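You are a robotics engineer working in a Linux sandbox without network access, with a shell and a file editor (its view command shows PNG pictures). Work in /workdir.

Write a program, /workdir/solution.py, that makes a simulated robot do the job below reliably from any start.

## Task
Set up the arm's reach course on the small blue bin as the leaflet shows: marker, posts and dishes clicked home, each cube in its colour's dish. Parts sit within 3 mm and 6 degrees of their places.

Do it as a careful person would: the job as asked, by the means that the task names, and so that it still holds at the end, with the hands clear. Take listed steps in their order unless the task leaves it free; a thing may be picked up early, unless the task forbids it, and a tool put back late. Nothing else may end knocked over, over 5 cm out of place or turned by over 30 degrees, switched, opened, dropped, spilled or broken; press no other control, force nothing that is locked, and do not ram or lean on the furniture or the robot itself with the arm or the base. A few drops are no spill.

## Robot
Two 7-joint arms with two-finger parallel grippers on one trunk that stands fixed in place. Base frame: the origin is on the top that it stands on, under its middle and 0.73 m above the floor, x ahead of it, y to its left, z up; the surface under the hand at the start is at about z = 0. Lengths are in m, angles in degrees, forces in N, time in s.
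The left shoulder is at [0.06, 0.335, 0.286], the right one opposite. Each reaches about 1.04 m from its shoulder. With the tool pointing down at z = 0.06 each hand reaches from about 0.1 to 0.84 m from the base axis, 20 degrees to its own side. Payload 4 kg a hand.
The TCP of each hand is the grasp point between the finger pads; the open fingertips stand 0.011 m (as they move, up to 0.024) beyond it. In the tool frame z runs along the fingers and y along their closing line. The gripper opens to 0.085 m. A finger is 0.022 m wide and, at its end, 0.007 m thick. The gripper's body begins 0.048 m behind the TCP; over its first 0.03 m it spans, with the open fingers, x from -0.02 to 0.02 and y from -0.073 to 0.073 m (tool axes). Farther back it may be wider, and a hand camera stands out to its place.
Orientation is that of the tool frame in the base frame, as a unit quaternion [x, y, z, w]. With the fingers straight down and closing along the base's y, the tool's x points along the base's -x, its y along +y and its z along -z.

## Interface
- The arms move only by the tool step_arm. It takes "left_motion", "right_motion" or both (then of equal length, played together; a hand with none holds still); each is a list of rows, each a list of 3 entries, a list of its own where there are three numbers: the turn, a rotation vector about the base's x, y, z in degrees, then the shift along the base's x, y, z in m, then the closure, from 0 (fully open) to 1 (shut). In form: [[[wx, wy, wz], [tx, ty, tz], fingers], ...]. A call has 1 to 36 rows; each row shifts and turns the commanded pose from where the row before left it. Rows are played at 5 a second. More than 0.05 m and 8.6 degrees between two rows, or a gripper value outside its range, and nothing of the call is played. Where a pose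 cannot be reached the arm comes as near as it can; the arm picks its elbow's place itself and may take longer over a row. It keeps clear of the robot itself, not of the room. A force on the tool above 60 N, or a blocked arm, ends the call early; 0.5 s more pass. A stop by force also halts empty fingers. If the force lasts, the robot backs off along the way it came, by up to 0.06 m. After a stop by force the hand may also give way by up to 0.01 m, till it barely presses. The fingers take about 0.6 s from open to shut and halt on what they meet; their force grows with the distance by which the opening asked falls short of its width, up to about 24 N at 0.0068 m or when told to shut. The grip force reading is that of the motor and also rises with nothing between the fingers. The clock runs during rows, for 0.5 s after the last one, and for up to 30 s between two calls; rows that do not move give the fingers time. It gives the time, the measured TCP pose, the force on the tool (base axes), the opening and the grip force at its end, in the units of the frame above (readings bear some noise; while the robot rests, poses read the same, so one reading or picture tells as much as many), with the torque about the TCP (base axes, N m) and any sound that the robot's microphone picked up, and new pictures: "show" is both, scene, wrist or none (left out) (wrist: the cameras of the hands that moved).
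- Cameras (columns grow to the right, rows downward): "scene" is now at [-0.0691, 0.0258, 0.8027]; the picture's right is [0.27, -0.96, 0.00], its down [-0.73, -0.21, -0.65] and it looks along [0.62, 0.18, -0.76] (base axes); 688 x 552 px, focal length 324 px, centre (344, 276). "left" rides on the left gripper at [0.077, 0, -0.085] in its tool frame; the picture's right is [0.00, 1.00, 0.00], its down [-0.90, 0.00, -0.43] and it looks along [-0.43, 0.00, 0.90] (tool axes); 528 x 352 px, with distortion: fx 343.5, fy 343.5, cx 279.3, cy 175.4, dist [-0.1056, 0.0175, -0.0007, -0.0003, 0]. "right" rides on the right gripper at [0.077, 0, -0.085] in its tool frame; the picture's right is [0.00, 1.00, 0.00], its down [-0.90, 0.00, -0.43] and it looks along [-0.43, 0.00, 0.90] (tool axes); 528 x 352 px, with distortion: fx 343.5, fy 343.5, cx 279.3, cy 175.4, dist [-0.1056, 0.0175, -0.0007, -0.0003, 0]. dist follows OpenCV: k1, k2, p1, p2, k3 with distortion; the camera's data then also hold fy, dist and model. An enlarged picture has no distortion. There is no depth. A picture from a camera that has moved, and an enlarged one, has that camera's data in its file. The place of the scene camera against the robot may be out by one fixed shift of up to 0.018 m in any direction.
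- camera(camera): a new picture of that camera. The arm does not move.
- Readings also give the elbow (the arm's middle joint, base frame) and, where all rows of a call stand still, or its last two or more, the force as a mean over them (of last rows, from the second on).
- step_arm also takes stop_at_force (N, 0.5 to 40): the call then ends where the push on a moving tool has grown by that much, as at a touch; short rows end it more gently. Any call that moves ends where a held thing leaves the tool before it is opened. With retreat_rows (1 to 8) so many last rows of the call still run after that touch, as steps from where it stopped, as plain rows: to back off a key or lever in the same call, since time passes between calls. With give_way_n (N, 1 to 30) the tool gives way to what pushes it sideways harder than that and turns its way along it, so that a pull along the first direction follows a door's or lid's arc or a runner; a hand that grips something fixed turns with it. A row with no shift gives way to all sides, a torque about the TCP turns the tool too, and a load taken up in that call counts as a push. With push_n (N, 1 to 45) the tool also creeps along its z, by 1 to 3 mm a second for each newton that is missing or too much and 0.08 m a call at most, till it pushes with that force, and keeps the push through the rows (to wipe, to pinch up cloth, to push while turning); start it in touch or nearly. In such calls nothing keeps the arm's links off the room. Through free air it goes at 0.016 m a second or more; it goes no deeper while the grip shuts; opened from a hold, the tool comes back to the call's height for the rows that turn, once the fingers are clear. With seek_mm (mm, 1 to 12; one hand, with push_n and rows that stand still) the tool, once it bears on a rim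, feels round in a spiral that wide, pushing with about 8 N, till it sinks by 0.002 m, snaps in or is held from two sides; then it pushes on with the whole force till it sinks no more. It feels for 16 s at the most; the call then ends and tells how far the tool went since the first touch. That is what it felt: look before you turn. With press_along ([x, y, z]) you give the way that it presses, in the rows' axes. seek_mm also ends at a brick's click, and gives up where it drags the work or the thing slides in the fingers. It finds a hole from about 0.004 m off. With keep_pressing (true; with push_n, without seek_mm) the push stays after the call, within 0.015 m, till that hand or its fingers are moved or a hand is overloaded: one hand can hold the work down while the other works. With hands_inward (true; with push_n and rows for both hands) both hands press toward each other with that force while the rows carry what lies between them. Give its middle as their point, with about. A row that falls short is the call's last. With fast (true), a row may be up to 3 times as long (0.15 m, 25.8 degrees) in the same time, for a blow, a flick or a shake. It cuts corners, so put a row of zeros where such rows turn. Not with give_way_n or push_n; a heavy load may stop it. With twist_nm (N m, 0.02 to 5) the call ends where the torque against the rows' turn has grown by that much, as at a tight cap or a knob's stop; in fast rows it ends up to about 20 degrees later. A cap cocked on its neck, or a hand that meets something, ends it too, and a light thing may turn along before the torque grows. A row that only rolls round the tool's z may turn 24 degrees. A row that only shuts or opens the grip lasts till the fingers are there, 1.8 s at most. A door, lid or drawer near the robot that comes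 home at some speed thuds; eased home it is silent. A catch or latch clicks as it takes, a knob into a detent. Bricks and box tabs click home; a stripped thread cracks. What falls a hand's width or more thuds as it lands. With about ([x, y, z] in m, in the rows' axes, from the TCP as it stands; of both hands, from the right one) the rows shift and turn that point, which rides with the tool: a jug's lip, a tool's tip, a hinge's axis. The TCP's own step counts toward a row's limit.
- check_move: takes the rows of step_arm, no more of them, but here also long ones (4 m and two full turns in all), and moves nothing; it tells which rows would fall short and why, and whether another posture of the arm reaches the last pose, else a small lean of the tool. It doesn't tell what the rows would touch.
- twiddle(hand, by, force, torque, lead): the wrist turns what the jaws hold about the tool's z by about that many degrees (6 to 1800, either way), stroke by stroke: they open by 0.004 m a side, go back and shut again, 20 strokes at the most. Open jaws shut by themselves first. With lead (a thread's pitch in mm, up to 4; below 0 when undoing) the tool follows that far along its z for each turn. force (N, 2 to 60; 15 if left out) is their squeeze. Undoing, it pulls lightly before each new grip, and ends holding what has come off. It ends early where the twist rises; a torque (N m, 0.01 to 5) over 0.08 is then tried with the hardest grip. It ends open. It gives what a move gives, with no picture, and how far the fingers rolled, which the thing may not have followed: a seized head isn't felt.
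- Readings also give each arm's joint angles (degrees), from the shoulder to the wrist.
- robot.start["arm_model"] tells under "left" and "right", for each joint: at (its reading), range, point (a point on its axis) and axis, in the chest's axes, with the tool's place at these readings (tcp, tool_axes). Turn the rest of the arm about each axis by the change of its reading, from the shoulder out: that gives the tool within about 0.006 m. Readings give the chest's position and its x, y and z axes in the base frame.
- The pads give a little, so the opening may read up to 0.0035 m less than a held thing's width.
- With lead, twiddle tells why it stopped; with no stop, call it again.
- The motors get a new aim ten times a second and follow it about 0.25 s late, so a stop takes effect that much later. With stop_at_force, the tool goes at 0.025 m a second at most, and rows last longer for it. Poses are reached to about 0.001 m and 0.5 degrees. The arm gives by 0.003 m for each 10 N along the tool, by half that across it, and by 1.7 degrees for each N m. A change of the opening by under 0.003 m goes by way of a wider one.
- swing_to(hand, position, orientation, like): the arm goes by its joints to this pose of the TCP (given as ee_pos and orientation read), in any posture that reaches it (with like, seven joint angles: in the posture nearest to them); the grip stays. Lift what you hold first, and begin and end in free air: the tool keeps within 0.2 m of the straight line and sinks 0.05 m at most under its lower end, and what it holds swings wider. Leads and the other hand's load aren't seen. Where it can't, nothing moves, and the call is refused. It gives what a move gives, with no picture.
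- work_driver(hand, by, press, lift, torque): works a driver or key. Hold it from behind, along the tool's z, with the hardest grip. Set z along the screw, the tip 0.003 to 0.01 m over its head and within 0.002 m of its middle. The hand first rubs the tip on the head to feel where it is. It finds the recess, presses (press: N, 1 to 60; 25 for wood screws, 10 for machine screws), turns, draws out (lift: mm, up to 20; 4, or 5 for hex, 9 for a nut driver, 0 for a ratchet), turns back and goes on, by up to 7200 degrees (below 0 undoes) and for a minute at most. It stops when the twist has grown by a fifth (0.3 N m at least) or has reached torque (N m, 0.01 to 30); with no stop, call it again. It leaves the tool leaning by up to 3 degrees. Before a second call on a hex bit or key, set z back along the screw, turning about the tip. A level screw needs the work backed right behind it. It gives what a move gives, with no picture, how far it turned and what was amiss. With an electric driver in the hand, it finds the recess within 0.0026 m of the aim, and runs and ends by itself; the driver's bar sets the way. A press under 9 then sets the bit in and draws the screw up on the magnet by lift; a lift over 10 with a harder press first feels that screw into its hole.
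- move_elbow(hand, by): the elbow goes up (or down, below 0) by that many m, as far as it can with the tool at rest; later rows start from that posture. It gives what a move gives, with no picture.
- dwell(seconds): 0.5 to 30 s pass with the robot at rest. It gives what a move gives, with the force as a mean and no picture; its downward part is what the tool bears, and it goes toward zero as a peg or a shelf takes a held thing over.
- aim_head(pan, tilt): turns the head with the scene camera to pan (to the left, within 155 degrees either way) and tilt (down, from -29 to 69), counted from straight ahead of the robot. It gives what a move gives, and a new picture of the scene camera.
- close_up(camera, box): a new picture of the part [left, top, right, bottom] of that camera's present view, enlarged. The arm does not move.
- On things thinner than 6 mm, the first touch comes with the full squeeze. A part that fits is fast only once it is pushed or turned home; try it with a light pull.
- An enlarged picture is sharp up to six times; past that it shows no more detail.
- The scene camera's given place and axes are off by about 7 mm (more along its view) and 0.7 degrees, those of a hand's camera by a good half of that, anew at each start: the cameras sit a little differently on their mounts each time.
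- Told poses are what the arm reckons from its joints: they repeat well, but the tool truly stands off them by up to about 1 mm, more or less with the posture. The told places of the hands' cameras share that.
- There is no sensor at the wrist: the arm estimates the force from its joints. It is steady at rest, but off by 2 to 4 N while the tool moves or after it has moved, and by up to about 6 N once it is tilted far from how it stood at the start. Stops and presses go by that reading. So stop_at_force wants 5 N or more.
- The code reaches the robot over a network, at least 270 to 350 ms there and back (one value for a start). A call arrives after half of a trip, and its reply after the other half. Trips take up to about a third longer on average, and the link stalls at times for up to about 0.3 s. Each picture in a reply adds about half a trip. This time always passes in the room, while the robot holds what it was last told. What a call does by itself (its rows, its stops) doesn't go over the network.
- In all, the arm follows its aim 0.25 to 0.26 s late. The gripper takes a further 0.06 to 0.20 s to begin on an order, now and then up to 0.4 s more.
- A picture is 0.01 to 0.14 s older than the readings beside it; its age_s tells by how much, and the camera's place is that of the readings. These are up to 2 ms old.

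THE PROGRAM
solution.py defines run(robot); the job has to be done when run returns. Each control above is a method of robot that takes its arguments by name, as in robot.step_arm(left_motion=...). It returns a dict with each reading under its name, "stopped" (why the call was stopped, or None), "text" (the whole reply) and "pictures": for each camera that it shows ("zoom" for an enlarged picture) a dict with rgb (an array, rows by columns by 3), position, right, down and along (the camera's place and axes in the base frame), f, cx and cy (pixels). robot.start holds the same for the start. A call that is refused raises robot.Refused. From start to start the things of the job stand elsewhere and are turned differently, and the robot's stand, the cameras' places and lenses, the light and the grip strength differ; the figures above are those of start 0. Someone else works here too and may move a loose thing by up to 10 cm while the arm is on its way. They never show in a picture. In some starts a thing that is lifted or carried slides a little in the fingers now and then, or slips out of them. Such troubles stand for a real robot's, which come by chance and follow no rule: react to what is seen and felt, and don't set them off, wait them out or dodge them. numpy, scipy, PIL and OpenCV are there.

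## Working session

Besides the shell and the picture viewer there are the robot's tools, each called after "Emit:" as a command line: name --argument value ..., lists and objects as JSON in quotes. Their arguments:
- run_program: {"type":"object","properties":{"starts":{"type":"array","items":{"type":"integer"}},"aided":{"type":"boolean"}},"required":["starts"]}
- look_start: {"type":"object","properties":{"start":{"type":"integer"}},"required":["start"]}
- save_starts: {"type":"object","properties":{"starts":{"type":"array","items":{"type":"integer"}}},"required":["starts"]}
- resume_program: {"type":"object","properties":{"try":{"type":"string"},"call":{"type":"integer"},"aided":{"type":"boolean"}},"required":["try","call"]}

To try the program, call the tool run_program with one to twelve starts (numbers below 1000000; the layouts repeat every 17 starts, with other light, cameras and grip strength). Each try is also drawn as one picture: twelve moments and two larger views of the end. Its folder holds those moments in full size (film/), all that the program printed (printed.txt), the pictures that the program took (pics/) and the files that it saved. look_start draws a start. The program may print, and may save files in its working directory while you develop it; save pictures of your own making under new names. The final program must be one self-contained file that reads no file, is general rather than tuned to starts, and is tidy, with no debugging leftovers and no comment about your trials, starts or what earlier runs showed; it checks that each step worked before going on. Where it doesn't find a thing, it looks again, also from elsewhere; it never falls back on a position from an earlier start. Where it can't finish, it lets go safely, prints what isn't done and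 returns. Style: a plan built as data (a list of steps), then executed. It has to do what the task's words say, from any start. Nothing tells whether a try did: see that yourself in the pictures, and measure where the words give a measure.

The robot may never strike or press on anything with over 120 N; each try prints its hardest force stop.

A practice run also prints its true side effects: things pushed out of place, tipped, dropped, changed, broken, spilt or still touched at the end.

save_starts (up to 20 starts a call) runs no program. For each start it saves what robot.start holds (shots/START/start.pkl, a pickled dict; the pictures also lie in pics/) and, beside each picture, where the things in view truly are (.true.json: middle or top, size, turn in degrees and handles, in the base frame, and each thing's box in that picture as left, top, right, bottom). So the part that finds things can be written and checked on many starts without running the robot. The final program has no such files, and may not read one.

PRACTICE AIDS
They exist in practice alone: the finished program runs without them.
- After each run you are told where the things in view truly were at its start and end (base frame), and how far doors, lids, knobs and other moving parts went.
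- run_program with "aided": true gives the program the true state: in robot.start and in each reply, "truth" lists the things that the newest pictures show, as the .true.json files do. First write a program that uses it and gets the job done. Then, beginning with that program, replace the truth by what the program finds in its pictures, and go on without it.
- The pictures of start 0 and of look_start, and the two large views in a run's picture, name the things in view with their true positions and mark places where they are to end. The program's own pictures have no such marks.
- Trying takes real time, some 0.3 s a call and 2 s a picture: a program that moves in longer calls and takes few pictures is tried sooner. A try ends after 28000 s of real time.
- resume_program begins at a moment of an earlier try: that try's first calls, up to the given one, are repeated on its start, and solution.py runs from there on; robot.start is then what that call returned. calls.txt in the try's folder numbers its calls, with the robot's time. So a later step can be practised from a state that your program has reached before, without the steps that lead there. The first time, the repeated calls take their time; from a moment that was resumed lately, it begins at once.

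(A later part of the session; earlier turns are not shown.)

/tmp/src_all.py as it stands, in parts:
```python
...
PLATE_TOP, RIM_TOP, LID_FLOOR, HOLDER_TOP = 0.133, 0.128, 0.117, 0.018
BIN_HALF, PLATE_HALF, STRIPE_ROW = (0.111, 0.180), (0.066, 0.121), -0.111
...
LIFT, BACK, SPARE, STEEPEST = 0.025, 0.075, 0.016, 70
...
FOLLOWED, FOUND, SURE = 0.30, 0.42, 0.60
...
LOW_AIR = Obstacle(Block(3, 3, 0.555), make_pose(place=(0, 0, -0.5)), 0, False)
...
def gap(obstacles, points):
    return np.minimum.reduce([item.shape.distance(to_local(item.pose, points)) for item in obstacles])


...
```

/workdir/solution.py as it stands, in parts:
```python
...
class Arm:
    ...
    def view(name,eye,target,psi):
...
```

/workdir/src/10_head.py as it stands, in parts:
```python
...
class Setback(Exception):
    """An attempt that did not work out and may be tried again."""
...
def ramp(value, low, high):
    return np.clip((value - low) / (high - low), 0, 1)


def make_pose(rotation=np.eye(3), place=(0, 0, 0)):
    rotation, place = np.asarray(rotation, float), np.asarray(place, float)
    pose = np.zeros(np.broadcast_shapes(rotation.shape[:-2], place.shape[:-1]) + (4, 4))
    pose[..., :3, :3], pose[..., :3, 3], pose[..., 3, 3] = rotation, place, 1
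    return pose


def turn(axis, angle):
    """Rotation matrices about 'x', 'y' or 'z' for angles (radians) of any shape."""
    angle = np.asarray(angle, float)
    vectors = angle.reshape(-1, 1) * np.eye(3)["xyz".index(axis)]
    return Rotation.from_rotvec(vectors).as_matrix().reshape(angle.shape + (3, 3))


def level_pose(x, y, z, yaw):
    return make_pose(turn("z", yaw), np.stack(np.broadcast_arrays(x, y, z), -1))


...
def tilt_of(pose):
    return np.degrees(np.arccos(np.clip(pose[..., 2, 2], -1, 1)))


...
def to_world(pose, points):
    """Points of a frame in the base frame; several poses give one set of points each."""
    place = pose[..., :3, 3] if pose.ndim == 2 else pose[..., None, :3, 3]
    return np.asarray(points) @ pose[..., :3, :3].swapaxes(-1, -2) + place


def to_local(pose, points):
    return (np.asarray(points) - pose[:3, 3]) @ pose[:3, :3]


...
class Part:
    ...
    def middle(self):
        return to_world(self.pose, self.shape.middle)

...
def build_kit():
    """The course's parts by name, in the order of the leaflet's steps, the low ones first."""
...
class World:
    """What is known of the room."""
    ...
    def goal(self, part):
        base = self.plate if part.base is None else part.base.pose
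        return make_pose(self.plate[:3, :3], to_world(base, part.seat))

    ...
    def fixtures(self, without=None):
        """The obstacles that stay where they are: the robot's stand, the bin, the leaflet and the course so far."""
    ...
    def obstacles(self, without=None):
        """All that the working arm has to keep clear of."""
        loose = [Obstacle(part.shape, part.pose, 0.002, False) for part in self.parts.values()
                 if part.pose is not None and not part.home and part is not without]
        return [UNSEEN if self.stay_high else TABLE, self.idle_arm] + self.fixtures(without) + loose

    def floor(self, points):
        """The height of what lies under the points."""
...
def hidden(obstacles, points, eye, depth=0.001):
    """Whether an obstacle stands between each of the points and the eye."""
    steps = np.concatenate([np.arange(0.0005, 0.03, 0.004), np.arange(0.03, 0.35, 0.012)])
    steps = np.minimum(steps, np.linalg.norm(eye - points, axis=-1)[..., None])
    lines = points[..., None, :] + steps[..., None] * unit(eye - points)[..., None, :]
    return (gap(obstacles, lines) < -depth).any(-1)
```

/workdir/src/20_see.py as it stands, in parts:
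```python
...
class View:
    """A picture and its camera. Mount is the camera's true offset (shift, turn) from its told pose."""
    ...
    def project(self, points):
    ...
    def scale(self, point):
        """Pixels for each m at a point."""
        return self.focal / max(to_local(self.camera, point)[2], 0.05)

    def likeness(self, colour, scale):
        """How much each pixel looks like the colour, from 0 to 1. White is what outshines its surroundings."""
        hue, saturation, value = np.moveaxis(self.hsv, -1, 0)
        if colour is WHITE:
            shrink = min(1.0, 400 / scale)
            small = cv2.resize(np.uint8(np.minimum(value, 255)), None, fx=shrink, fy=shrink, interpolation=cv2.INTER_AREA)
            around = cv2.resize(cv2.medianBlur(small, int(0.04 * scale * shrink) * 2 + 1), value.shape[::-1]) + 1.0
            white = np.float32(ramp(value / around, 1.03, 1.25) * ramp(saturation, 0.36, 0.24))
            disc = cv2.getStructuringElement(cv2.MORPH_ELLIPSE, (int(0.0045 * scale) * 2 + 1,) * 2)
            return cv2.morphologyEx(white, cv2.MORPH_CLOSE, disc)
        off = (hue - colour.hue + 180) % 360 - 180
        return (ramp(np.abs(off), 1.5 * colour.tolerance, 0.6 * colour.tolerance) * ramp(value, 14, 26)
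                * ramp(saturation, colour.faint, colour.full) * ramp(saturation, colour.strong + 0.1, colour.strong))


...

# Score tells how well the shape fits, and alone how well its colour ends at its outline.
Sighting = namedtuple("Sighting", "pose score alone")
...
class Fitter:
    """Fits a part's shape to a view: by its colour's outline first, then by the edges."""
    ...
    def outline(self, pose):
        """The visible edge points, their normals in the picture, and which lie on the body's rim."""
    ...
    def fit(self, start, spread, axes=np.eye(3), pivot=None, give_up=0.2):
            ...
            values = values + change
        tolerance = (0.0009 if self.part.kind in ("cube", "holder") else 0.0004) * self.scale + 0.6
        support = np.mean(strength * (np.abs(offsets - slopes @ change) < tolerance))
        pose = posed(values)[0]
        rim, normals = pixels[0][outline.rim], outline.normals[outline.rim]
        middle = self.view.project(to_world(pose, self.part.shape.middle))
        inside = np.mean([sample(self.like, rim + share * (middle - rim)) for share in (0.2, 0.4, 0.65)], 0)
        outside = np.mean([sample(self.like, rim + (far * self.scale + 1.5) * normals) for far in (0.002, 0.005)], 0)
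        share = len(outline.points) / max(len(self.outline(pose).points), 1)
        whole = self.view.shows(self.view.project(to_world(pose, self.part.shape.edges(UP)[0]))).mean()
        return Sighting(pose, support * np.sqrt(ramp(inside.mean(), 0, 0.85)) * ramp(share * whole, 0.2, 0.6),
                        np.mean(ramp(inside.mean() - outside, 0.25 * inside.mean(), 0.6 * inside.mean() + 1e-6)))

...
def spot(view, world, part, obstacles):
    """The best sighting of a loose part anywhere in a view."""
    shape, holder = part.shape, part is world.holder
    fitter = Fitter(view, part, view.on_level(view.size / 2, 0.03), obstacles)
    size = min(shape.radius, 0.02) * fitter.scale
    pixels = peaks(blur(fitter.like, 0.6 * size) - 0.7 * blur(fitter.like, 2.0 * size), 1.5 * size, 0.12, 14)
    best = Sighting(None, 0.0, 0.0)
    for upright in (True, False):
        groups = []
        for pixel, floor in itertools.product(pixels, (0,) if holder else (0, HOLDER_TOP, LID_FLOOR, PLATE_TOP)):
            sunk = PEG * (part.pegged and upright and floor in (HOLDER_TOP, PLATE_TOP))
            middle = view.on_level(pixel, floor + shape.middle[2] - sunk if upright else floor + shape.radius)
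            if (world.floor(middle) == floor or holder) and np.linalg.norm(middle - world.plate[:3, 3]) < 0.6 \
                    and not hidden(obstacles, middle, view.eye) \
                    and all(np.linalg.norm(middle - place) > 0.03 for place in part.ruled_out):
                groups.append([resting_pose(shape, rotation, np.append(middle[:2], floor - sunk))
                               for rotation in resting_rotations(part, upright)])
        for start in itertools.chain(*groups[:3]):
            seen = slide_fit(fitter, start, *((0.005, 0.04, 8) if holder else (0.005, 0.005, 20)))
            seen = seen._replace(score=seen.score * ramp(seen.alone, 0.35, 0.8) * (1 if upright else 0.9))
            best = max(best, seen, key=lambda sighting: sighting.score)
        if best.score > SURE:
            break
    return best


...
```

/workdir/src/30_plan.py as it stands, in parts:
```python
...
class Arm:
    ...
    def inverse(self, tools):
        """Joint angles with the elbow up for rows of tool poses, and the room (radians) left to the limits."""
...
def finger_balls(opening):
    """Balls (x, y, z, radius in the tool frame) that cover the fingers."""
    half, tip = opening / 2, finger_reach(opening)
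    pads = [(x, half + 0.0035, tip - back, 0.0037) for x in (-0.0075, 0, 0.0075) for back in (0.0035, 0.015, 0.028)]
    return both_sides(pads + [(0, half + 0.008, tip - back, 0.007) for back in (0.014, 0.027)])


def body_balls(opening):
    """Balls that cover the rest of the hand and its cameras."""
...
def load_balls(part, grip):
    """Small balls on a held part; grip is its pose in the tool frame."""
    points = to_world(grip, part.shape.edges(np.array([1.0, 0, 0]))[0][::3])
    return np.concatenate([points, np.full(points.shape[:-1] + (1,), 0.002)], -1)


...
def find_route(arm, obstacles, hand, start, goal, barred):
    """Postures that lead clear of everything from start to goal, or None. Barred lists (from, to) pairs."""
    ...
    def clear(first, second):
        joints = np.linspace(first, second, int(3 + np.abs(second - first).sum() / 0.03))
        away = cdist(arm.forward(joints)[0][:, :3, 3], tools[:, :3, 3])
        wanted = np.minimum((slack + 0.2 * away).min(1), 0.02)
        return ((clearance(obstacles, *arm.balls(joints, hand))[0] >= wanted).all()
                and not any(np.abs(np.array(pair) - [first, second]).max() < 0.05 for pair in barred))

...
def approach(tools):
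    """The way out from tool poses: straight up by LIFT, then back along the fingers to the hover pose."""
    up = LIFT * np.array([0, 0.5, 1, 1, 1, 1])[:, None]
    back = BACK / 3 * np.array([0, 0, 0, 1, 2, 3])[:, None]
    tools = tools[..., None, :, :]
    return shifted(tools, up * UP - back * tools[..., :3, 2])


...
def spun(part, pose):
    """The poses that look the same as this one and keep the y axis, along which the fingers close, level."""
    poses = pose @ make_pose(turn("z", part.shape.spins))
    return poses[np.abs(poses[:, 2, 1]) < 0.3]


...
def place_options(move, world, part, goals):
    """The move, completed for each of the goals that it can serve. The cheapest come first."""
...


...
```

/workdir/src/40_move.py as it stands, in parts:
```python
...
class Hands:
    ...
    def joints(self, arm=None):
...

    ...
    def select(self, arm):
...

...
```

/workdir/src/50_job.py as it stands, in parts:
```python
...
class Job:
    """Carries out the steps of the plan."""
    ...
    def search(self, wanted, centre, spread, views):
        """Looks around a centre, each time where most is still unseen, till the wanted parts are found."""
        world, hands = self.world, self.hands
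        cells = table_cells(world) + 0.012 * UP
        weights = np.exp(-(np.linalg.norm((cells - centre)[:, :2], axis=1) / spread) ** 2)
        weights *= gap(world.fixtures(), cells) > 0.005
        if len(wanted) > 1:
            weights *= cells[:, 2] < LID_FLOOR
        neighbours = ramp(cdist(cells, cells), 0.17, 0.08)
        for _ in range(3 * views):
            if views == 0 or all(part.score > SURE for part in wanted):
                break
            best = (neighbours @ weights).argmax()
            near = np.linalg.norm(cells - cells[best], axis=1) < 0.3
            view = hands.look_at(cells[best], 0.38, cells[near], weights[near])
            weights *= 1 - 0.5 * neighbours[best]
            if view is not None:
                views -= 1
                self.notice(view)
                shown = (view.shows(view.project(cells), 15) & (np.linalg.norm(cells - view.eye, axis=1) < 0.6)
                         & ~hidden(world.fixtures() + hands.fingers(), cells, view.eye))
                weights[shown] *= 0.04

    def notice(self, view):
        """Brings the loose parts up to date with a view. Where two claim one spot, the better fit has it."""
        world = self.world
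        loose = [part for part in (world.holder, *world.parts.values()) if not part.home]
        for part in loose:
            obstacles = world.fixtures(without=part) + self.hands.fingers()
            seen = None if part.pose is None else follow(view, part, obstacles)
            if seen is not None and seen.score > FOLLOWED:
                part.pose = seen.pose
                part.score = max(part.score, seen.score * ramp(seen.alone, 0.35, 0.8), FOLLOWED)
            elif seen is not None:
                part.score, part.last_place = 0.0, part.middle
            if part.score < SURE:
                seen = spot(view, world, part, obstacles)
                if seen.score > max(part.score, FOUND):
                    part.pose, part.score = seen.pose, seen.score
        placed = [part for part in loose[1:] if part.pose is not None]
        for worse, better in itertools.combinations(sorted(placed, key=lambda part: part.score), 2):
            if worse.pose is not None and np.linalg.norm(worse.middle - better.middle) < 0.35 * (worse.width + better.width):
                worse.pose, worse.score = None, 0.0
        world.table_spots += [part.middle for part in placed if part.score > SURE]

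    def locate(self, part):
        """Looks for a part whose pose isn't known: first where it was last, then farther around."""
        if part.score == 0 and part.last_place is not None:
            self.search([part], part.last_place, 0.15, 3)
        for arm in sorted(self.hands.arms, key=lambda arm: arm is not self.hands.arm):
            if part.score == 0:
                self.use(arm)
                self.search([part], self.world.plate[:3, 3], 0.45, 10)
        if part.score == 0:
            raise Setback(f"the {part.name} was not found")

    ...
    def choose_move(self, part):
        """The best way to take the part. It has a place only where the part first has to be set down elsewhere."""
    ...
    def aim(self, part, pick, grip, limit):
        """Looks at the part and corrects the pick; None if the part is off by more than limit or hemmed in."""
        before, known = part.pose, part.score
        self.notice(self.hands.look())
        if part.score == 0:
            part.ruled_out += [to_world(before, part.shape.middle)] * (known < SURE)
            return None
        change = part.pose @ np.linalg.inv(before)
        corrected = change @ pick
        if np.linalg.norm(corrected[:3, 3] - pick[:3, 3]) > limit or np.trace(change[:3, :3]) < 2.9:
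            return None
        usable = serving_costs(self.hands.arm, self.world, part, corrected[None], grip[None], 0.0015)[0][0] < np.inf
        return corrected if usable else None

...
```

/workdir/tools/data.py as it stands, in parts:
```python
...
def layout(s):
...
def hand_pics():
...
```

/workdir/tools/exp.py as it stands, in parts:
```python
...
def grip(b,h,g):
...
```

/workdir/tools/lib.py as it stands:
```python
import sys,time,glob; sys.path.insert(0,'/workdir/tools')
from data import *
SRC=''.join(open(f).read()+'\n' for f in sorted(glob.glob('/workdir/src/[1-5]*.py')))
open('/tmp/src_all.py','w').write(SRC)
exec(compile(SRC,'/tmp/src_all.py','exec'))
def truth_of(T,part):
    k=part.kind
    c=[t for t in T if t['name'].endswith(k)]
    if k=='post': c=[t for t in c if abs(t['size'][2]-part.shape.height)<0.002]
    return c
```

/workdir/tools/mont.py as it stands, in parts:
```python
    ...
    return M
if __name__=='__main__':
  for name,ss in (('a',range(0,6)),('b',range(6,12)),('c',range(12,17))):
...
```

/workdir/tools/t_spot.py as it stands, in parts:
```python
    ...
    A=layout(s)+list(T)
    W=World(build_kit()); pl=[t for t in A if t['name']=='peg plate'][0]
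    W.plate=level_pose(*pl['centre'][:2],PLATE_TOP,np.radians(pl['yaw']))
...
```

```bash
    if sc>1.0 and W.leaflet is not None: out+=' e%s %.1f'%(np.round(1000*to_local(W.leaflet,L[:3,3])[:2]),np.degrees(wrap(yaw_of(L)-yaw_of(W.leaflet))))
    if W.leaflet is None and sc>1.2: W.leaflet=L
    for part in [W.holder]+list(W.parts.values()):
        s_=spot(v,W,part,W.fixtures(part))
        if s_.score>0.15:
            m=to_world(s_.pose,[0,0,part.shape.height/2]); c=truth_of(A,part)
            e=min([np.linalg.norm(m-t['centre']) for t in c]+[1])
            out+=' | %s %d%s%s'%(''.join(w[:2] for w in part.name.split()),100*s_.score,' X%d'%(e*1000) if e>0.013 else '',' L' if tilt_of(s_.pose)>20 else '')
            if part is W.holder and s_.score>0.4: part.pose=s_.pose
    print(out,'(%.1fs)'%(time.time()-t0))
E
export OMP_NUM_THREADS=1; (python3 tools/t_spot.py start22 start20 s14 s10 > /tmp/a.txt 2>&1 &  python3 tools/t_spot.py start19 start24 start25 > /tmp/b.txt 2>&1; wait); cat /tmp/a.txt /tmp/b.txt
```

```text
s10left leaf 0.86 | poho 32 | stma 84 X558 L | yepo 58 X319 L | grpo 26 X430 | orpo 82 | pipo 48 | yedi 69 | grdi 64 | ordi 60 | pidi 57 | yecu 92 | grcu 80 | orcu 94 | picu 79 (5.1s)
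s10right leaf 0.76 | poho 77 | stma 70 L | yepo 75 | grpo 71 | orpo 78 | pipo 84 | ordi 18 X332 L | pidi 17 X371 L | yecu 16 X489 | grcu 25 X438 | orcu 23 X431 | picu 47 X412 (3.3s)
s14left leaf 1.28 | poho 93 | stma 27 X579 L | yepo 68 L | grpo 69 | orpo 80 | pipo 73 | yedi 71 X250 L | grdi 41 | ordi 64 | pidi 64 | yecu 47 X238 | grcu 37 X192 | orcu 89 | picu 57 X345 (4.3s)
s14right leaf 0.60 | poho 78 | stma 72 L | yepo 71 L | grpo 84 | orpo 87 | pipo 88 | yedi 18 X257 L | ordi 17 X262 L | pidi 20 X300 L | yecu 38 X263 | grcu 32 X370 | orcu 27 X341 | picu 55 X333 (4.1s)
008_start20/v0.pkl leaf 1.09 | poho 89 X1000 | stma 87 | yepo 51 X361 L | grpo 75 | orpo 81 | pipo 92 | yedi 16 X187 L | grdi 20 L | yecu 26 X263 | grcu 56 | orcu 53 X300 | picu 35 X368 (3.1s)
008_start20/v1.pkl leaf 0.72 | poho 61 X1000 | stma 92 | yepo 67 | grpo 48 X398 L | orpo 80 | pipo 87 | yedi 63 | grdi 21 X94 | ordi 71 | pidi 56 L | yecu 34 X302 | grcu 37 X211 | orcu 88 | picu 57 X380 (3.4s)
008_start20/v2.pkl leaf 0.83 | poho 18 X1000 | stma 58 X753 L | yepo 42 X319 L | grpo 21 X383 | orpo 25 X383 L | pipo 51 X378 | yedi 67 | grdi 67 | ordi 76 | pidi 70 | yecu 84 | grcu 45 X354 | orcu 71 | picu 78 (4.3s)
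008_start20/v3.pkl leaf 0.86 | stma 56 X333 L | yepo 38 X333 | grpo 31 X428 | orpo 18 X357 | pipo 42 X387 | yedi 70 | ordi 70 | pidi 29 X105 L | yecu 53 | grcu 68 | orcu 64 | picu 91 (3.0s)
008_start20/v4.pkl leaf 1.47 | stma 47 X422 L | yepo 42 X358 | pipo 18 X380 | yedi 34 X327 L | grcu 89 | picu 35 X29 (2.4s)
008_start22/v0.pkl leaf 0.83 | poho 88 | stma 90 | yepo 80 | grpo 64 | orpo 83 | pipo 86 | yedi 28 X195 L | ordi 26 X327 L | yecu 28 X292 | grcu 26 X309 | picu 51 X275 (2.7s)
008_start22/v1.pkl leaf 0.77 | poho 71 X1000 | stma 38 X404 L | yepo 68 | grpo 79 | orpo 85 | pipo 91 | yedi 72 | grdi 83 | ordi 55 | pidi 73 | yecu 56 | grcu 25 X330 | orcu 95 | picu 74 (3.1s)
008_start22/v2.pkl leaf 0.77 | poho 20 X1000 | stma 41 X264 L | yepo 29 X246 L | grpo 34 X519 L | orpo 20 X332 L | pipo 30 X485 | yedi 73 | grdi 81 | ordi 81 | pidi 70 | yecu 96 | grcu 19 X338 | orcu 91 | picu 72 (4.1s)
008_start22/v3.pkl leaf 0.88 | stma 55 X453 L | yepo 29 X456 | grpo 35 X315 | orpo 23 X332 L | pipo 18 X372 L | yedi 72 | grdi 76 | ordi 81 | yecu 54 | grcu 97 | orcu 100 (2.9s)
008_start22/v4.pkl leaf 2.56 e[8. 3.] 0.9 | poho 65 X51 | stma 51 X458 L | grpo 48 X311 | orpo 88 | pipo 87 | ordi 19 X331 L | pidi 22 X373 L | grcu 93 | orcu 22 X214 | picu 57 X295 (2.8s)
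008_start19/v0.pkl leaf 0.76 | poho 90 | stma 92 | yepo 80 | grpo 73 | orpo 84 | pipo 83 | yedi 24 X283 L | grdi 26 L | ordi 18 X318 L | yecu 34 X348 | grcu 23 X428 | orcu 36 X440 | picu 43 X432 (3.2s)
008_start19/v1.pkl leaf 0.62 | poho 22 X1000 | stma 92 | yepo 44 X305 L | grpo 34 X374 | orpo 72 | pipo 80 | yedi 77 | grdi 24 L | ordi 25 | pidi 70 | yecu 71 | grcu 30 X71 | orcu 83 | picu 64 (3.3s)
008_start19/v2.pkl leaf 0.74 | poho 25 X1000 | stma 34 X342 L | yepo 31 X324 L | grpo 18 X360 | orpo 16 X370 L | pipo 32 X422 | yedi 76 | grdi 57 | ordi 81 | pidi 65 | yecu 94 | grcu 50 X73 | orcu 90 | picu 81 (4.3s)
008_start19/v3.pkl leaf 1.69 e[ 9. -4.] 1.3 | stma 66 X526 L | yepo 28 X522 | orpo 23 X503 L | pipo 33 X423 | yedi 73 | ordi 81 | pidi 77 | yecu 25 X111 | grcu 99 | orcu 43 | picu 86 (2.9s)
008_start19/v4.pkl leaf 2.57 e[ 0. -1.] -0.3 | stma 61 X530 | orpo 63 | grcu 89 | orcu 34 X381 (1.6s)
008_start24/v0.pkl leaf 0.87 | poho 99 | stma 89 | yepo 48 X366 L | grpo 72 | orpo 84 | pipo 92 | yedi 27 X246 L | yecu 36 X348 | grcu 39 X442 | orcu 35 X448 | picu 34 X423 (2.5s)
008_start24/v1.pkl leaf 0.85 | poho 24 X65 | stma 41 X686 L | yepo 43 X365 L | grpo 70 | orpo 85 | pipo 94 | yedi 51 | grdi 21 L | ordi 63 | pidi 68 | yecu 85 | grcu 56 X295 | orcu 94 | picu 59 X311 (4.3s)
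008_start24/v2.pkl leaf 0.79 | poho 27 X718 | stma 42 X429 L | yepo 74 | grpo 18 X392 L | orpo 24 X392 L | pipo 34 X305 | yedi 63 | grdi 67 | ordi 72 | pidi 85 | yecu 79 | grcu 45 | orcu 79 | picu 86 (3.8s)
008_start24/v3.pkl leaf 1.73 e[ 2. -2.] -0.1 | stma 74 X502 L | yepo 34 X106 | grpo 21 X522 L | orpo 18 X372 L | pipo 40 X310 | ordi 62 | pidi 83 | yecu 56 | grcu 87 | orcu 74 | picu 34 X105 (3.1s)
008_start24/v4.pkl leaf 2.57 e[ 2. -0.] -0.1 | stma 46 X644 L | yepo 41 | pipo 20 X405 L | pidi 68 | yecu 17 X323 | grcu 90 | picu 31 X91 (2.2s)
008_start25/v0.pkl leaf 0.84 | poho 94 | stma 93 | yepo 47 X359 L | grpo 77 | orpo 81 | pipo 90 | yedi 23 X251 L | ordi 18 X471 L | yecu 30 X329 | grcu 29 X440 | orcu 21 X431 | picu 26 X442 (2.7s)
008_start25/v1.pkl leaf 0.89 | poho 68 X98 | stma 90 | yepo 85 | grpo 28 X491 | orpo 47 X38 L | pipo 92 | yedi 77 | ordi 68 | pidi 72 | yecu 89 | grcu 100 | orcu 88 | picu 63 (2.9s)
008_start25/v2.pkl leaf 0.78 | poho 28 X771 | stma 59 X382 L | yepo 29 X364 L | grpo 30 X504 | orpo 30 X541 | pipo 74 X421 | yedi 68 | grdi 64 | ordi 88 | pidi 68 | yecu 87 | grcu 89 | orcu 90 | picu 98 (3.9s)
008_start25/v3.pkl leaf 1.71 e[3. 6.] 0.5 | stma 72 X388 L | yepo 27 X475 L | grpo 30 X509 | orpo 20 X474 L | pipo 54 X428 | yedi 70 | ordi 75 | pidi 72 | yecu 72 | grcu 99 | orcu 84 | picu 89 (3.5s)
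008_start25/v4.pkl leaf 2.50 | stma 40 X320 L | yepo 15 X126 (1.8s)
```

```bash
cd /workdir; cat > tools/t_fp.py <<'E'
import sys; sys.path.insert(0,'/workdir/tools')
from lib import *
tiles=[]
def tile(v,part,seen,label,N=140):
    m=to_world(seen.pose,part.shape.middle); u=v.project(m); sc=v.scale(m); k=N/(0.11*sc)
    M=np.array([[k,0,N/2-k*u[0]],[0,k,N/2-k*u[1]]])
    im=cv2.warpAffine(np.uint8(np.clip(v.rgb[:,:,::-1]*1.2,0,255)),M,(N,N),flags=cv2.INTER_CUBIC)
    o=Fitter(v,part,m).outline(seen.pose)
    for q in v.project(to_world(seen.pose,o.points)):
        q=M@[*q,1]
        if 0<=q[0]<N and 0<=q[1]<N: im[int(q[1]),int(q[0])]=(255,255,0)
    cv2.putText(im,label,(1,10),0,0.38,(0,0,255),1)
    return im
if __name__=='__main__':
  good=[];bad=[]
  for nm,p,T in hand_pics():
    if not any(a in nm for a in sys.argv[2:]): continue
    s=int(nm.split('start')[1].split('/')[0]) if 'start' in nm else int(nm[1:].replace('left','').replace('right',''))
    A=layout(s)+list(T)
    W=World(build_kit()); pl=[t for t in A if t['name']=='peg plate'][0]
    W.plate=level_pose(*pl['centre'][:2],PLATE_TOP,np.radians(pl['yaw']))
    v=View(p)
    for t in A:
        if 'leaflet' in t['name']:
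            W.leaflet=level_pose(*t['centre'][:2],0,np.radians(t['yaw']))@make_pose(place=(0,-0.0965,0))
    for part in [W.holder]+list(W.parts.values()):
        s_=spot(v,W,part,W.fixtures(part))
        if s_.score>0.25:
            m=to_world(s_.pose,[0,0,part.shape.height/2]); c=truth_of(A,part)
            e=min([np.linalg.norm(m-t['centre']) for t in c]+[1])
            if part is W.holder:
                if s_.score>0.4: part.pose=s_.pose
                continue
            (bad if e>0.013 else good).append((s_.score,tile(v,part,s_,'%s %d%s %s'%(''.join(w[:2] for w in part.name.split()),100*s_.score,' L' if tilt_of(s_.pose)>20 else '',nm[-9:-4] if 'pkl' in nm else nm))))
  pickle.dump((good,bad),open(sys.argv[1],'wb'))
E
cat > tools/fp.sh <<'E'
cd /workdir; export OMP_NUM_THREADS=1
python3 tools/t_fp.py /tmp/a.pk start22 start20 s14 s10 & python3 tools/t_fp.py /tmp/b.pk start19 start24 start25; wait
python3 - <<'F'
import pickle,numpy as np,cv2
g,b=[sum((pickle.load(open(f,'rb'))[k] for f in('/tmp/a.pk','/tmp/b.pk')),[]) for k in(0,1)]
g.sort(key=lambda x:x[0]); b.sort(key=lambda x:-x[0])
print(len(g),'good pct',np.percentile([x[0] for x in g],[5,10,25,50,75]).round(2),len(b),'bad',np.round([x[0] for x in b[:30]],2))
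pad=lambda l,n:[x[1] for x in l[:n]]+[np.zeros((140,140,3),np.uint8)]*(n-len(l[:n]))
T=pad(b,30)+pad(g,20)
cv2.imwrite('view/a.png',np.vstack([np.hstack(T[i:i+10]) for i in range(0,50,10)]))
F
E
bash tools/fp.sh
```

```text
175 good pct [0.54 0.61 0.69 0.78 0.88] 122 bad [0.84 0.8  0.74 0.74 0.73 0.71 0.67 0.64 0.63 0.62 0.61 0.61 0.6  0.6
 0.59 0.59 0.59 0.58 0.58 0.58 0.58 0.56 0.56 0.56 0.56 0.56 0.55 0.54
 0.53 0.52]
```

View /workdir/view/a.png

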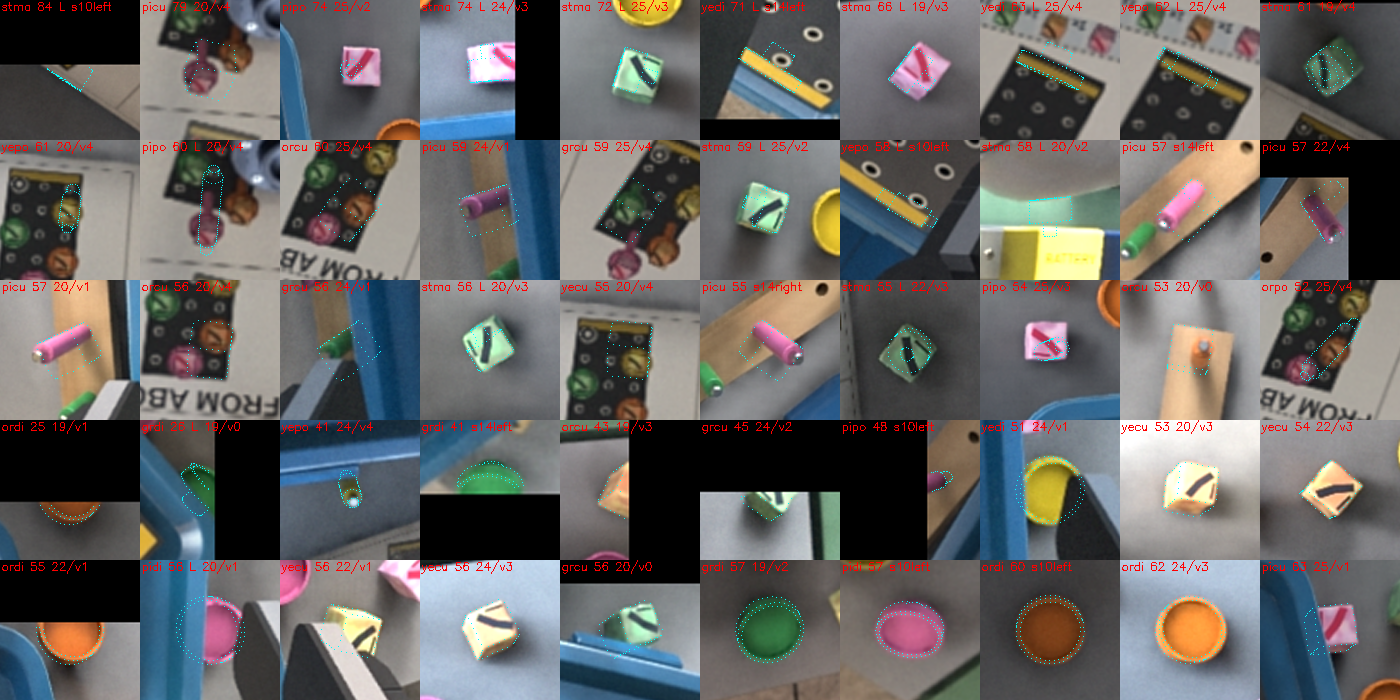

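```bash
cd /workdir; python3 - <<'E'
s=open('src/20_see.py').read()
s=s.replace('ramp(saturation, 0.36, 0.24))','ramp(saturation, 0.24, 0.13))')
s=s.replace('''support * np.sqrt(ramp(inside.mean(), 0, 0.85)) * ramp(share * whole, 0.2, 0.6),
                        np.mean(ramp(inside.mean() - outside, 0.25 * inside.mean(), 0.6 * inside.mean() + 1e-6)))''','''support * ramp(inside.mean(), -0.1, 0.7) * ramp(share * whole, 0.2, 0.5),
                        ramp(share * whole, 0.3, 0.75) * ramp(ending, 0.4, 0.85))''')
s=s.replace('''        share = len(outline.points)''','''        ending = ramp(outside / (inside.mean() + 1e-6), 0.7, 0.3).mean()
        share = len(outline.points)''')
s=s.replace('seen.score * ramp(seen.alone, 0.35, 0.8) *','seen.score * seen.alone *')
s=s.replace('''# Score tells how well the shape fits, and alone how well its colour ends at its outline.''','''# Score tells how well the shape fits; alone, how fully it shows and how well its colour ends at its outline.''')
a=s.index("            if (world.floor(middle) == floor or holder)"); b=s.index("                groups.append(")
s=s[:a]+'''            on_stripe = floor == PLATE_TOP and to_local(world.plate, middle)[1] < STRIPE_ROW + 0.014
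            if ((world.floor(middle) == floor or holder) and np.linalg.norm(middle - world.plate[:3, 3]) < 0.6
                    and not (on_stripe and part.name.startswith("yellow")) and not hidden(obstacles, middle, view.eye)
                    and all(np.linalg.norm(middle - place) > 0.03 for place in part.ruled_out)):
'''+s[b:]
open('src/20_see.py','w').write(s)
j=open('src/50_job.py').read()
j=j.replace('seen.score * ramp(seen.alone, 0.35, 0.8), FOLLOWED','seen.score * seen.alone, FOLLOWED')
j=j.replace('''            if part.score < SURE:
                seen = spot(view, world, part, obstacles)
                if seen.score > max(part.score, FOUND):''','''            if part.score < SURE or (searching and part.score < 0.9):
                seen = spot(view, world, part, obstacles)
                if seen.score > max(part.score + 0.03, FOUND):''')
j=j.replace('def notice(self, view):','def notice(self, view, searching=False):').replace('''                self.notice(view)
                shown''','''                self.notice(view, searching=True)
                shown''')
j=j.replace('''        before, known = part.pose, part.score
''','''        before = part.pose
''').replace('''            part.ruled_out += [to_world(before, part.shape.middle)] * (known < SURE)
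''','''            part.ruled_out.append(to_world(before, part.shape.middle))
''')
j=j.replace('''        if part.score == 0:
            raise Setback(f"the {part.name} was not found")''','''        if part.score == 0:
            part.ruled_out.clear()
            raise Setback(f"the {part.name} was not found")''')
open('src/50_job.py','w').write(j)
E
cat > tools/t_plan.py <<'E'
import sys; sys.path.insert(0,'/workdir/tools')
from lib import *
class R: 
    Refused=KeyError
for s in map(int,sys.argv[1:]):
    d=pickle.load(open(f'/workdir/shots/{s}/start.pkl','rb')); r=R(); r.start=d
    J=Job(r); W=J.world; H=J.hands; A=layout(s); W.stay_high=False
    g=lambda n:[t for t in A if n in t['name']]
    pl=g('peg plate')[0]; W.plate=level_pose(*pl['centre'][:2],PLATE_TOP,np.radians(pl['yaw']))
    if g('leaflet'): t=g('leaflet')[0]; W.leaflet=level_pose(*t['centre'][:2],0,np.radians(t['yaw']))@make_pose(place=(0,-0.0965,0))
    else: W.leaflet=W.plate@make_pose(place=(0,0.30,-PLATE_TOP))
    if g('holder'): t=g('holder')[0]; W.holder.pose=level_pose(*t['centre'][:2],0,np.radians(t['yaw']))
    pool={k:g('target '+k) for k in('dish','cube')}
    for p in W.parts.values():
        c=(pool[p.kind] and [pool[p.kind].pop()]) if p.kind in pool else truth_of(A,p)
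        if not c: continue
        t=c[0]; Rm=turn('z',np.radians(t['yaw']))@turn('y',np.radians(t['tilt']))
        p.pose=make_pose(Rm,np.array(t['centre'])-Rm@[0,0,p.shape.height/2]); p.score=1; W.table_spots.append(p.middle)
    for a in H.arms: H.state={**H.state,a.side+'_joint angles':np.degrees(a.inverse(a.parking[None])[0][0])}
    H.arm.mount=np.zeros(6); H.select(H.arm); out='%d:'%s; t0=time.time()
    for p in W.parts.values():
        if p.pose is not None:
          try:
            m=J.choose_move(p)
            if m.arm is not H.arm:
                H.state={**H.state,H.arm.side+'_joint angles':np.degrees(H.arm.inverse(H.arm.parking[None])[0][0])}; H.select(m.arm); m.arm.mount=np.zeros(6)
            a=np.degrees(np.arctan2(m.grip[0,2],-m.grip[2,2]))
            out+=' %s%s a%d c%.1f%s'%(''.join(w[:1] for w in p.name.split()),'' if m.arm.side=='left' else '(R)',round(a),m.cost,' SIDE' if m.place is not None else '')
            hand=np.concatenate([finger_balls(p.width+SPARE),body_balls(p.width+SPARE)])
            q1=m.arm.inverse(approach(m.pick)[-1:])[0][0]
            r1=find_route(m.arm,W.obstacles()+[LOW_AIR],hand,H.joints(),q1,[])
            pl_=place_options(m,W,p,spun(p,W.goal(p)))
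            if pl_:
                q2=m.arm.inverse(approach(pl_[0].place)[-1:])[0][0]
                r2=find_route(m.arm,W.obstacles(p)+[LOW_AIR],np.concatenate([hand,load_balls(p,m.grip)]),q1,q2,[])
                out+=' r%s%s'%tuple('X' if x is None else len(x)-1 for x in(r1,r2))
                H.state={**H.state,m.arm.side+'_joint angles':np.degrees(q2)}
          except Setback as e: out+=' !!'+str(e)
        p.pose=W.goal(p); p.home=True; out+=' |'
    print(out,'%.0fs'%(time.time()-t0),flush=True)
E
export OMP_NUM_THREADS=1; (python3 tools/t_plan.py 0 1 2 3 4 5 6 7 8 > /tmp/a.txt 2>&1 &  python3 tools/t_plan.py 9 10 11 12 13 14 15 16 > /tmp/b.txt 2>&1; wait); cat /tmp/a.txt /tmp/b.txt
```

```text
0: sm a0 c1.2 r11 | yp a-20 c2.2 r22 | gp a0 c0.4 r12 | op a-20 c0.8 r11 | pp a0 c0.4 r12 | yd a10 c0.3 r11 | gd a-20 c0.8 r21 | od a10 c1.1 r12 | pd a10 c0.4 r21 | yc a20 c3.3 r22 | gc a30 c0.9 r11 | oc a10 c0.9 r22 | pc a30 c1.2 r11 | 3s
1: sm(R) a40 c7.3 r12 | yp(R) a20 c1.8 r22 | gp(R) a-30 c1.3 r22 | op(R) a20 c0.7 r22 | pp(R) a20 c0.8 r12 | yd a-20 c2.9 r12 | gd a0 c0.3 r11 | od a20 c0.6 r12 | pd a-20 c1.1 r22 | yc a0 c0.4 r12 | gc a0 c0.4 r11 | oc a-10 c0.8 r12 | pc a30 c1.5 r11 | 3s
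2: sm a0 c1.2 r11 | yp a0 c0.4 r11 | gp a-10 c0.8 r12 | op a-20 c0.8 r11 | pp a0 c0.4 r13 | yd a10 c0.5 r12 | gd a0 c0.4 r21 | od a10 c1.8 r22 | pd a-20 c0.7 r21 | yc a10 c0.5 r12 | gc a20 c1.0 r11 | oc a10 c1.1 r12 | pc a30 c1.2 r21 | 3s
3: sm a10 c1.9 r11 | yp a-10 c0.6 r11 | gp a-10 c0.4 r11 | op a0 c0.3 r11 | pp a0 c0.4 r12 | yd a-20 c1.2 r22 | gd a-30 c2.0 r21 | od a-10 c0.5 r12 | pd a-30 c2.1 r12 | !!the yellow cube cannot be reached | gc a-20 c0.9 r21 | !!the orange cube cannot be reached | pc a-10 c0.5 r12 | 3s
4: sm a-20 c2.2 r22 | yp a0 c0.4 r11 | gp a0 c0.4 r12 | op a-10 c0.5 r11 | pp a0 c0.3 r12 | yd a10 c0.4 r11 | gd a0 c0.4 r11 | od a30 c2.5 r22 | pd a0 c0.8 r21 | yc a0 c0.4 r12 | gc a-10 c2.6 r21 | oc a0 c1.0 r11 | pc a30 c1.4 r21 | 3s
5: sm a0 c1.1 r22 | yp a0 c0.6 r22 | gp a-10 c0.7 r12 | op a-10 c0.9 r22 | pp a-10 c0.5 r12 | yd a40 c3.2 r22 | gd a10 c0.5 r22 | od a10 c0.4 r11 | pd a0 c0.4 r22 | yc a20 c1.5 r11 | gc a-10 c0.7 r21 | oc a20 c1.4 r22 | pc a40 c2.5 r11 | 3s
6: sm a0 c1.1 r11 | yp a20 c2.8 r22 | gp a10 c0.5 r12 | op a10 c0.6 r11 | pp a0 c0.3 r12 | yd a0 c0.3 r12 | gd a0 c0.3 r11 | od a-10 c0.7 r12 | pd a-10 c0.5 r21 | yc a30 c0.9 r11 | gc a0 c0.5 r21 | oc a20 c1.4 r12 | pc a0 c0.4 r11 | 3s
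7: sm a-30 c2.5 r12 | yp a20 c1.7 r22 | gp a-20 c0.9 r22 | op a-20 c1.5 r12 | pp a-10 c0.5 r12 | yd a10 c0.5 r21 | gd a0 c0.4 r21 | od a10 c0.4 r11 | pd a-10 c1.1 r11 | yc a0 c0.4 r12 | gc a0 c0.4 r11 | oc a20 c1.3 r11 | | 3s
8: sm a-20 c2.3 r22 | yp a30 c1.6 r22 | gp a0 c0.5 r12 | op a-10 c0.5 r11 | pp a0 c0.3 r12 | yd a10 c0.4 r11 | gd a0 c0.4 r22 | !!the orange dish cannot be reached | pd a0 c0.3 r11 | yc a-20 c1.3 r12 | gc a10 c0.6 r21 | oc a10 c0.8 r12 | pc a30 c1.1 r11 | 3s
9: sm a-10 c1.7 r22 | yp a-10 c0.5 r11 | gp a-10 c0.5 r12 | op a-20 c0.9 r11 | pp a-10 c0.4 r12 | yd a0 c0.4 r22 | gd a0 c0.2 r21 | od a20 c0.5 r11 | pd a10 c0.5 r11 | yc a-10 c0.9 r22 | gc a20 c0.5 r11 | oc a-10 c0.9 r11 | pc a0 c0.3 r11 | 3s
10: !!the start marker cannot be reached | yp a-10 c0.8 r11 | gp a0 c0.4 r12 | op a-20 c0.9 r11 | pp a0 c0.4 r12 | yd a10 c0.5 r11 | gd a0 c0.5 r22 | od a0 c0.3 r22 | pd a0 c0.4 r21 | yc a0 c0.4 r12 | gc a10 c1.2 r11 | oc a10 c0.9 r12 | pc a10 c0.5 r11 | 3s
11: sm a-40 c2.5 r22 | yp a-20 c1.8 r22 | gp a10 c0.5 r12 | op a20 c1.0 r11 | pp a0 c0.4 r12 | yd a-20 c1.8 r12 | gd a-10 c0.6 r11 | od a-30 c2.0 r22 | pd a0 c0.4 r11 | yc a0 c0.4 r12 | gc a20 c0.5 r11 | oc a-10 c1.0 r22 | pc a30 c1.5 r21 | 3s
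12: sm a0 c1.2 r11 | yp a-20 c0.9 r22 | gp a-10 c0.5 r12 | op a-20 c1.0 r11 | pp a0 c0.4 r13 | yd a-20 c2.0 r12 | gd a0 c0.4 r11 | od a10 c0.5 r11 | pd a-10 c0.9 r22 | yc a0 c0.4 r11 | gc a0 c0.4 r21 | oc a0 c0.8 r11 | pc a20 c0.7 r21 | 3s
13: sm a0 c1.2 r11 | yp a-20 c1.5 r22 | gp a0 c0.4 r12 | op a-10 c0.5 r11 | pp a0 c0.3 r12 | yd a0 c0.4 r12 | gd a30 c2.2 r22 | od a10 c0.4 r12 | pd a30 c1.0 r21 | yc a0 c0.4 r12 | !!the green cube cannot be reached | oc a0 c1.0 r21 | pc a40 c1.9 r21 | 3s
14: sm a60 c4.4 r22 | yp a70 c3.1 r22 | gp a10 c0.6 r22 | op a-10 c1.3 r22 | pp a0 c0.4 r12 | yd a10 c0.4 r11 | gd a-10 c0.8 r22 | od a30 c1.0 r12 | pd a-10 c0.6 r21 | yc a20 c0.8 r11 | gc a-20 c1.1 r21 | !!the orange cube cannot be reached | | 3s
15: sm a-20 c2.2 r22 | yp a-20 c1.3 r21 | gp a0 c0.4 r12 | op a-10 c0.5 r11 | pp a0 c0.3 r12 | yd a-10 c1.1 r12 | gd a0 c0.5 r22 | od a-30 c1.3 r22 | pd a0 c0.4 r11 | yc a0 c0.4 r12 | gc a10 c0.5 r11 | oc a10 c0.8 r11 | pc a30 c0.9 r12 | 3s
16: !!the start marker cannot be reached | yp a-30 c1.6 r22 | gp a-10 c0.4 r12 | op a-20 c0.8 r12 | pp a-10 c0.4 r13 | yd a10 c0.4 r11 | gd a0 c0.4 r21 | od a10 c0.4 r12 | pd a-10 c0.9 r21 | yc a0 c0.7 r11 | gc a20 c0.5 r11 | oc a10 c0.8 r12 | !!the pink cube cannot be reached | 3s
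```

```bash
cd /workdir; cat > tools/t_why.py <<'E'
import sys; sys.path.insert(0,'/workdir/tools')
from lib import *
class R: Refused=KeyError
def setup(s,upto=None):
    d=pickle.load(open(f'/workdir/shots/{s}/start.pkl','rb')); r=R(); r.start=d
    J=Job(r); W=J.world; H=J.hands; A=layout(s); W.stay_high=False
    g=lambda n:[t for t in A if n in t['name']]
    pl=g('peg plate')[0]; W.plate=level_pose(*pl['centre'][:2],PLATE_TOP,np.radians(pl['yaw']))
    if g('leaflet'): t=g('leaflet')[0]; W.leaflet=level_pose(*t['centre'][:2],0,np.radians(t['yaw']))@make_pose(place=(0,-0.0965,0))
    else: W.leaflet=W.plate@make_pose(place=(0,0.30,-PLATE_TOP))
    if g('holder'): t=g('holder')[0]; W.holder.pose=level_pose(*t['centre'][:2],0,np.radians(t['yaw']))
    pool={k:g('target '+k) for k in('dish','cube')}
    for p in W.parts.values():
        c=(pool[p.kind] and [pool[p.kind].pop()]) if p.kind in pool else truth_of(A,p)
        if not c: continue
        t=c[0]; Rm=turn('z',np.radians(t['yaw']))@turn('y',np.radians(t['tilt']))
        p.pose=make_pose(Rm,np.array(t['centre'])-Rm@[0,0,p.shape.height/2]); p.score=1; W.table_spots.append(p.middle)
    for a in H.arms: H.state={**H.state,a.side+'_joint angles':np.degrees(a.inverse(a.parking[None])[0][0])}
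    H.arm.mount=np.zeros(6); H.select(H.arm)
    for p in W.parts.values():
        if p.name==upto: break
        if upto: p.pose=W.goal(p); p.home=True
    return J,bool(g('leaflet'))
if __name__=='__main__':
  ims=[]
  for s,n in [(3,'yellow cube'),(3,'orange cube'),(8,'orange dish'),(10,'start marker'),(13,'green cube'),(14,'orange cube'),(16,'start marker'),(16,'pink cube'),(1,'start marker')]:
    J,k=setup(s,n); W=J.world; p=W.parts[n]
    x,y=np.meshgrid(np.arange(-.2,.2,.001),np.arange(.2,-.2,-.001)); im=np.zeros(x.shape+(3,),np.uint8)
    for z in np.arange(0.005,0.3,0.01):
        pts=np.stack([x+p.middle[0],y+p.middle[1],0*x+z],-1)[::2,::2]
        m=cv2.resize(np.uint8(gap(W.obstacles()[1:],pts)<0),None,fx=2,fy=2,interpolation=0)>0
        im[m[:len(im),:len(im)]]=(90+z*550,120,255-z*800)
    picks=J.picks(p,p.pose)
    print(s,n,p.middle.round(3),'leaflet known',k,'picks',[(q.arm.side[0],round(np.degrees(np.arctan2(q.grip[0,2],-q.grip[2,2]))),round(q.cost,1)) for q in picks[:6]])
    cv2.putText(im,f'{s} {n}',(5,15),0,0.5,(255,255,255)); ims.append(im[:400,:400])
  ims.append(ims[0]*0)
  cv2.imwrite('view/a.png',np.vstack([np.hstack(ims[:5]),np.hstack(ims[5:10])]))
E
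OMP_NUM_THREADS=1 python3 tools/t_why.py
```

```text
3 yellow cube [0.09  0.223 0.016] leaflet known False picks []
3 orange cube [0.02  0.136 0.016] leaflet known False picks []
8 orange dish [0.82  0.228 0.019] leaflet known False picks []
10 start marker [0.435 0.037 0.016] leaflet known True picks []
13 green cube [0.766 0.264 0.016] leaflet known True picks []
14 orange cube [0.779 0.29  0.016] leaflet known False picks []
16 start marker [0.749 0.221 0.021] leaflet known False picks []
16 pink cube [0.676 0.342 0.016] leaflet known False picks []
1 start marker [0.7   0.039 0.021] leaflet known True picks [('r', 30, np.float64(7.2)), ('r', 40, np.float64(7.2)), ('r', 20, np.float64(7.3)), ('r', 50, np.float64(7.3)), ('r', -40, np.float64(7.4)), ('r', -30, np.float64(7.4))]
```

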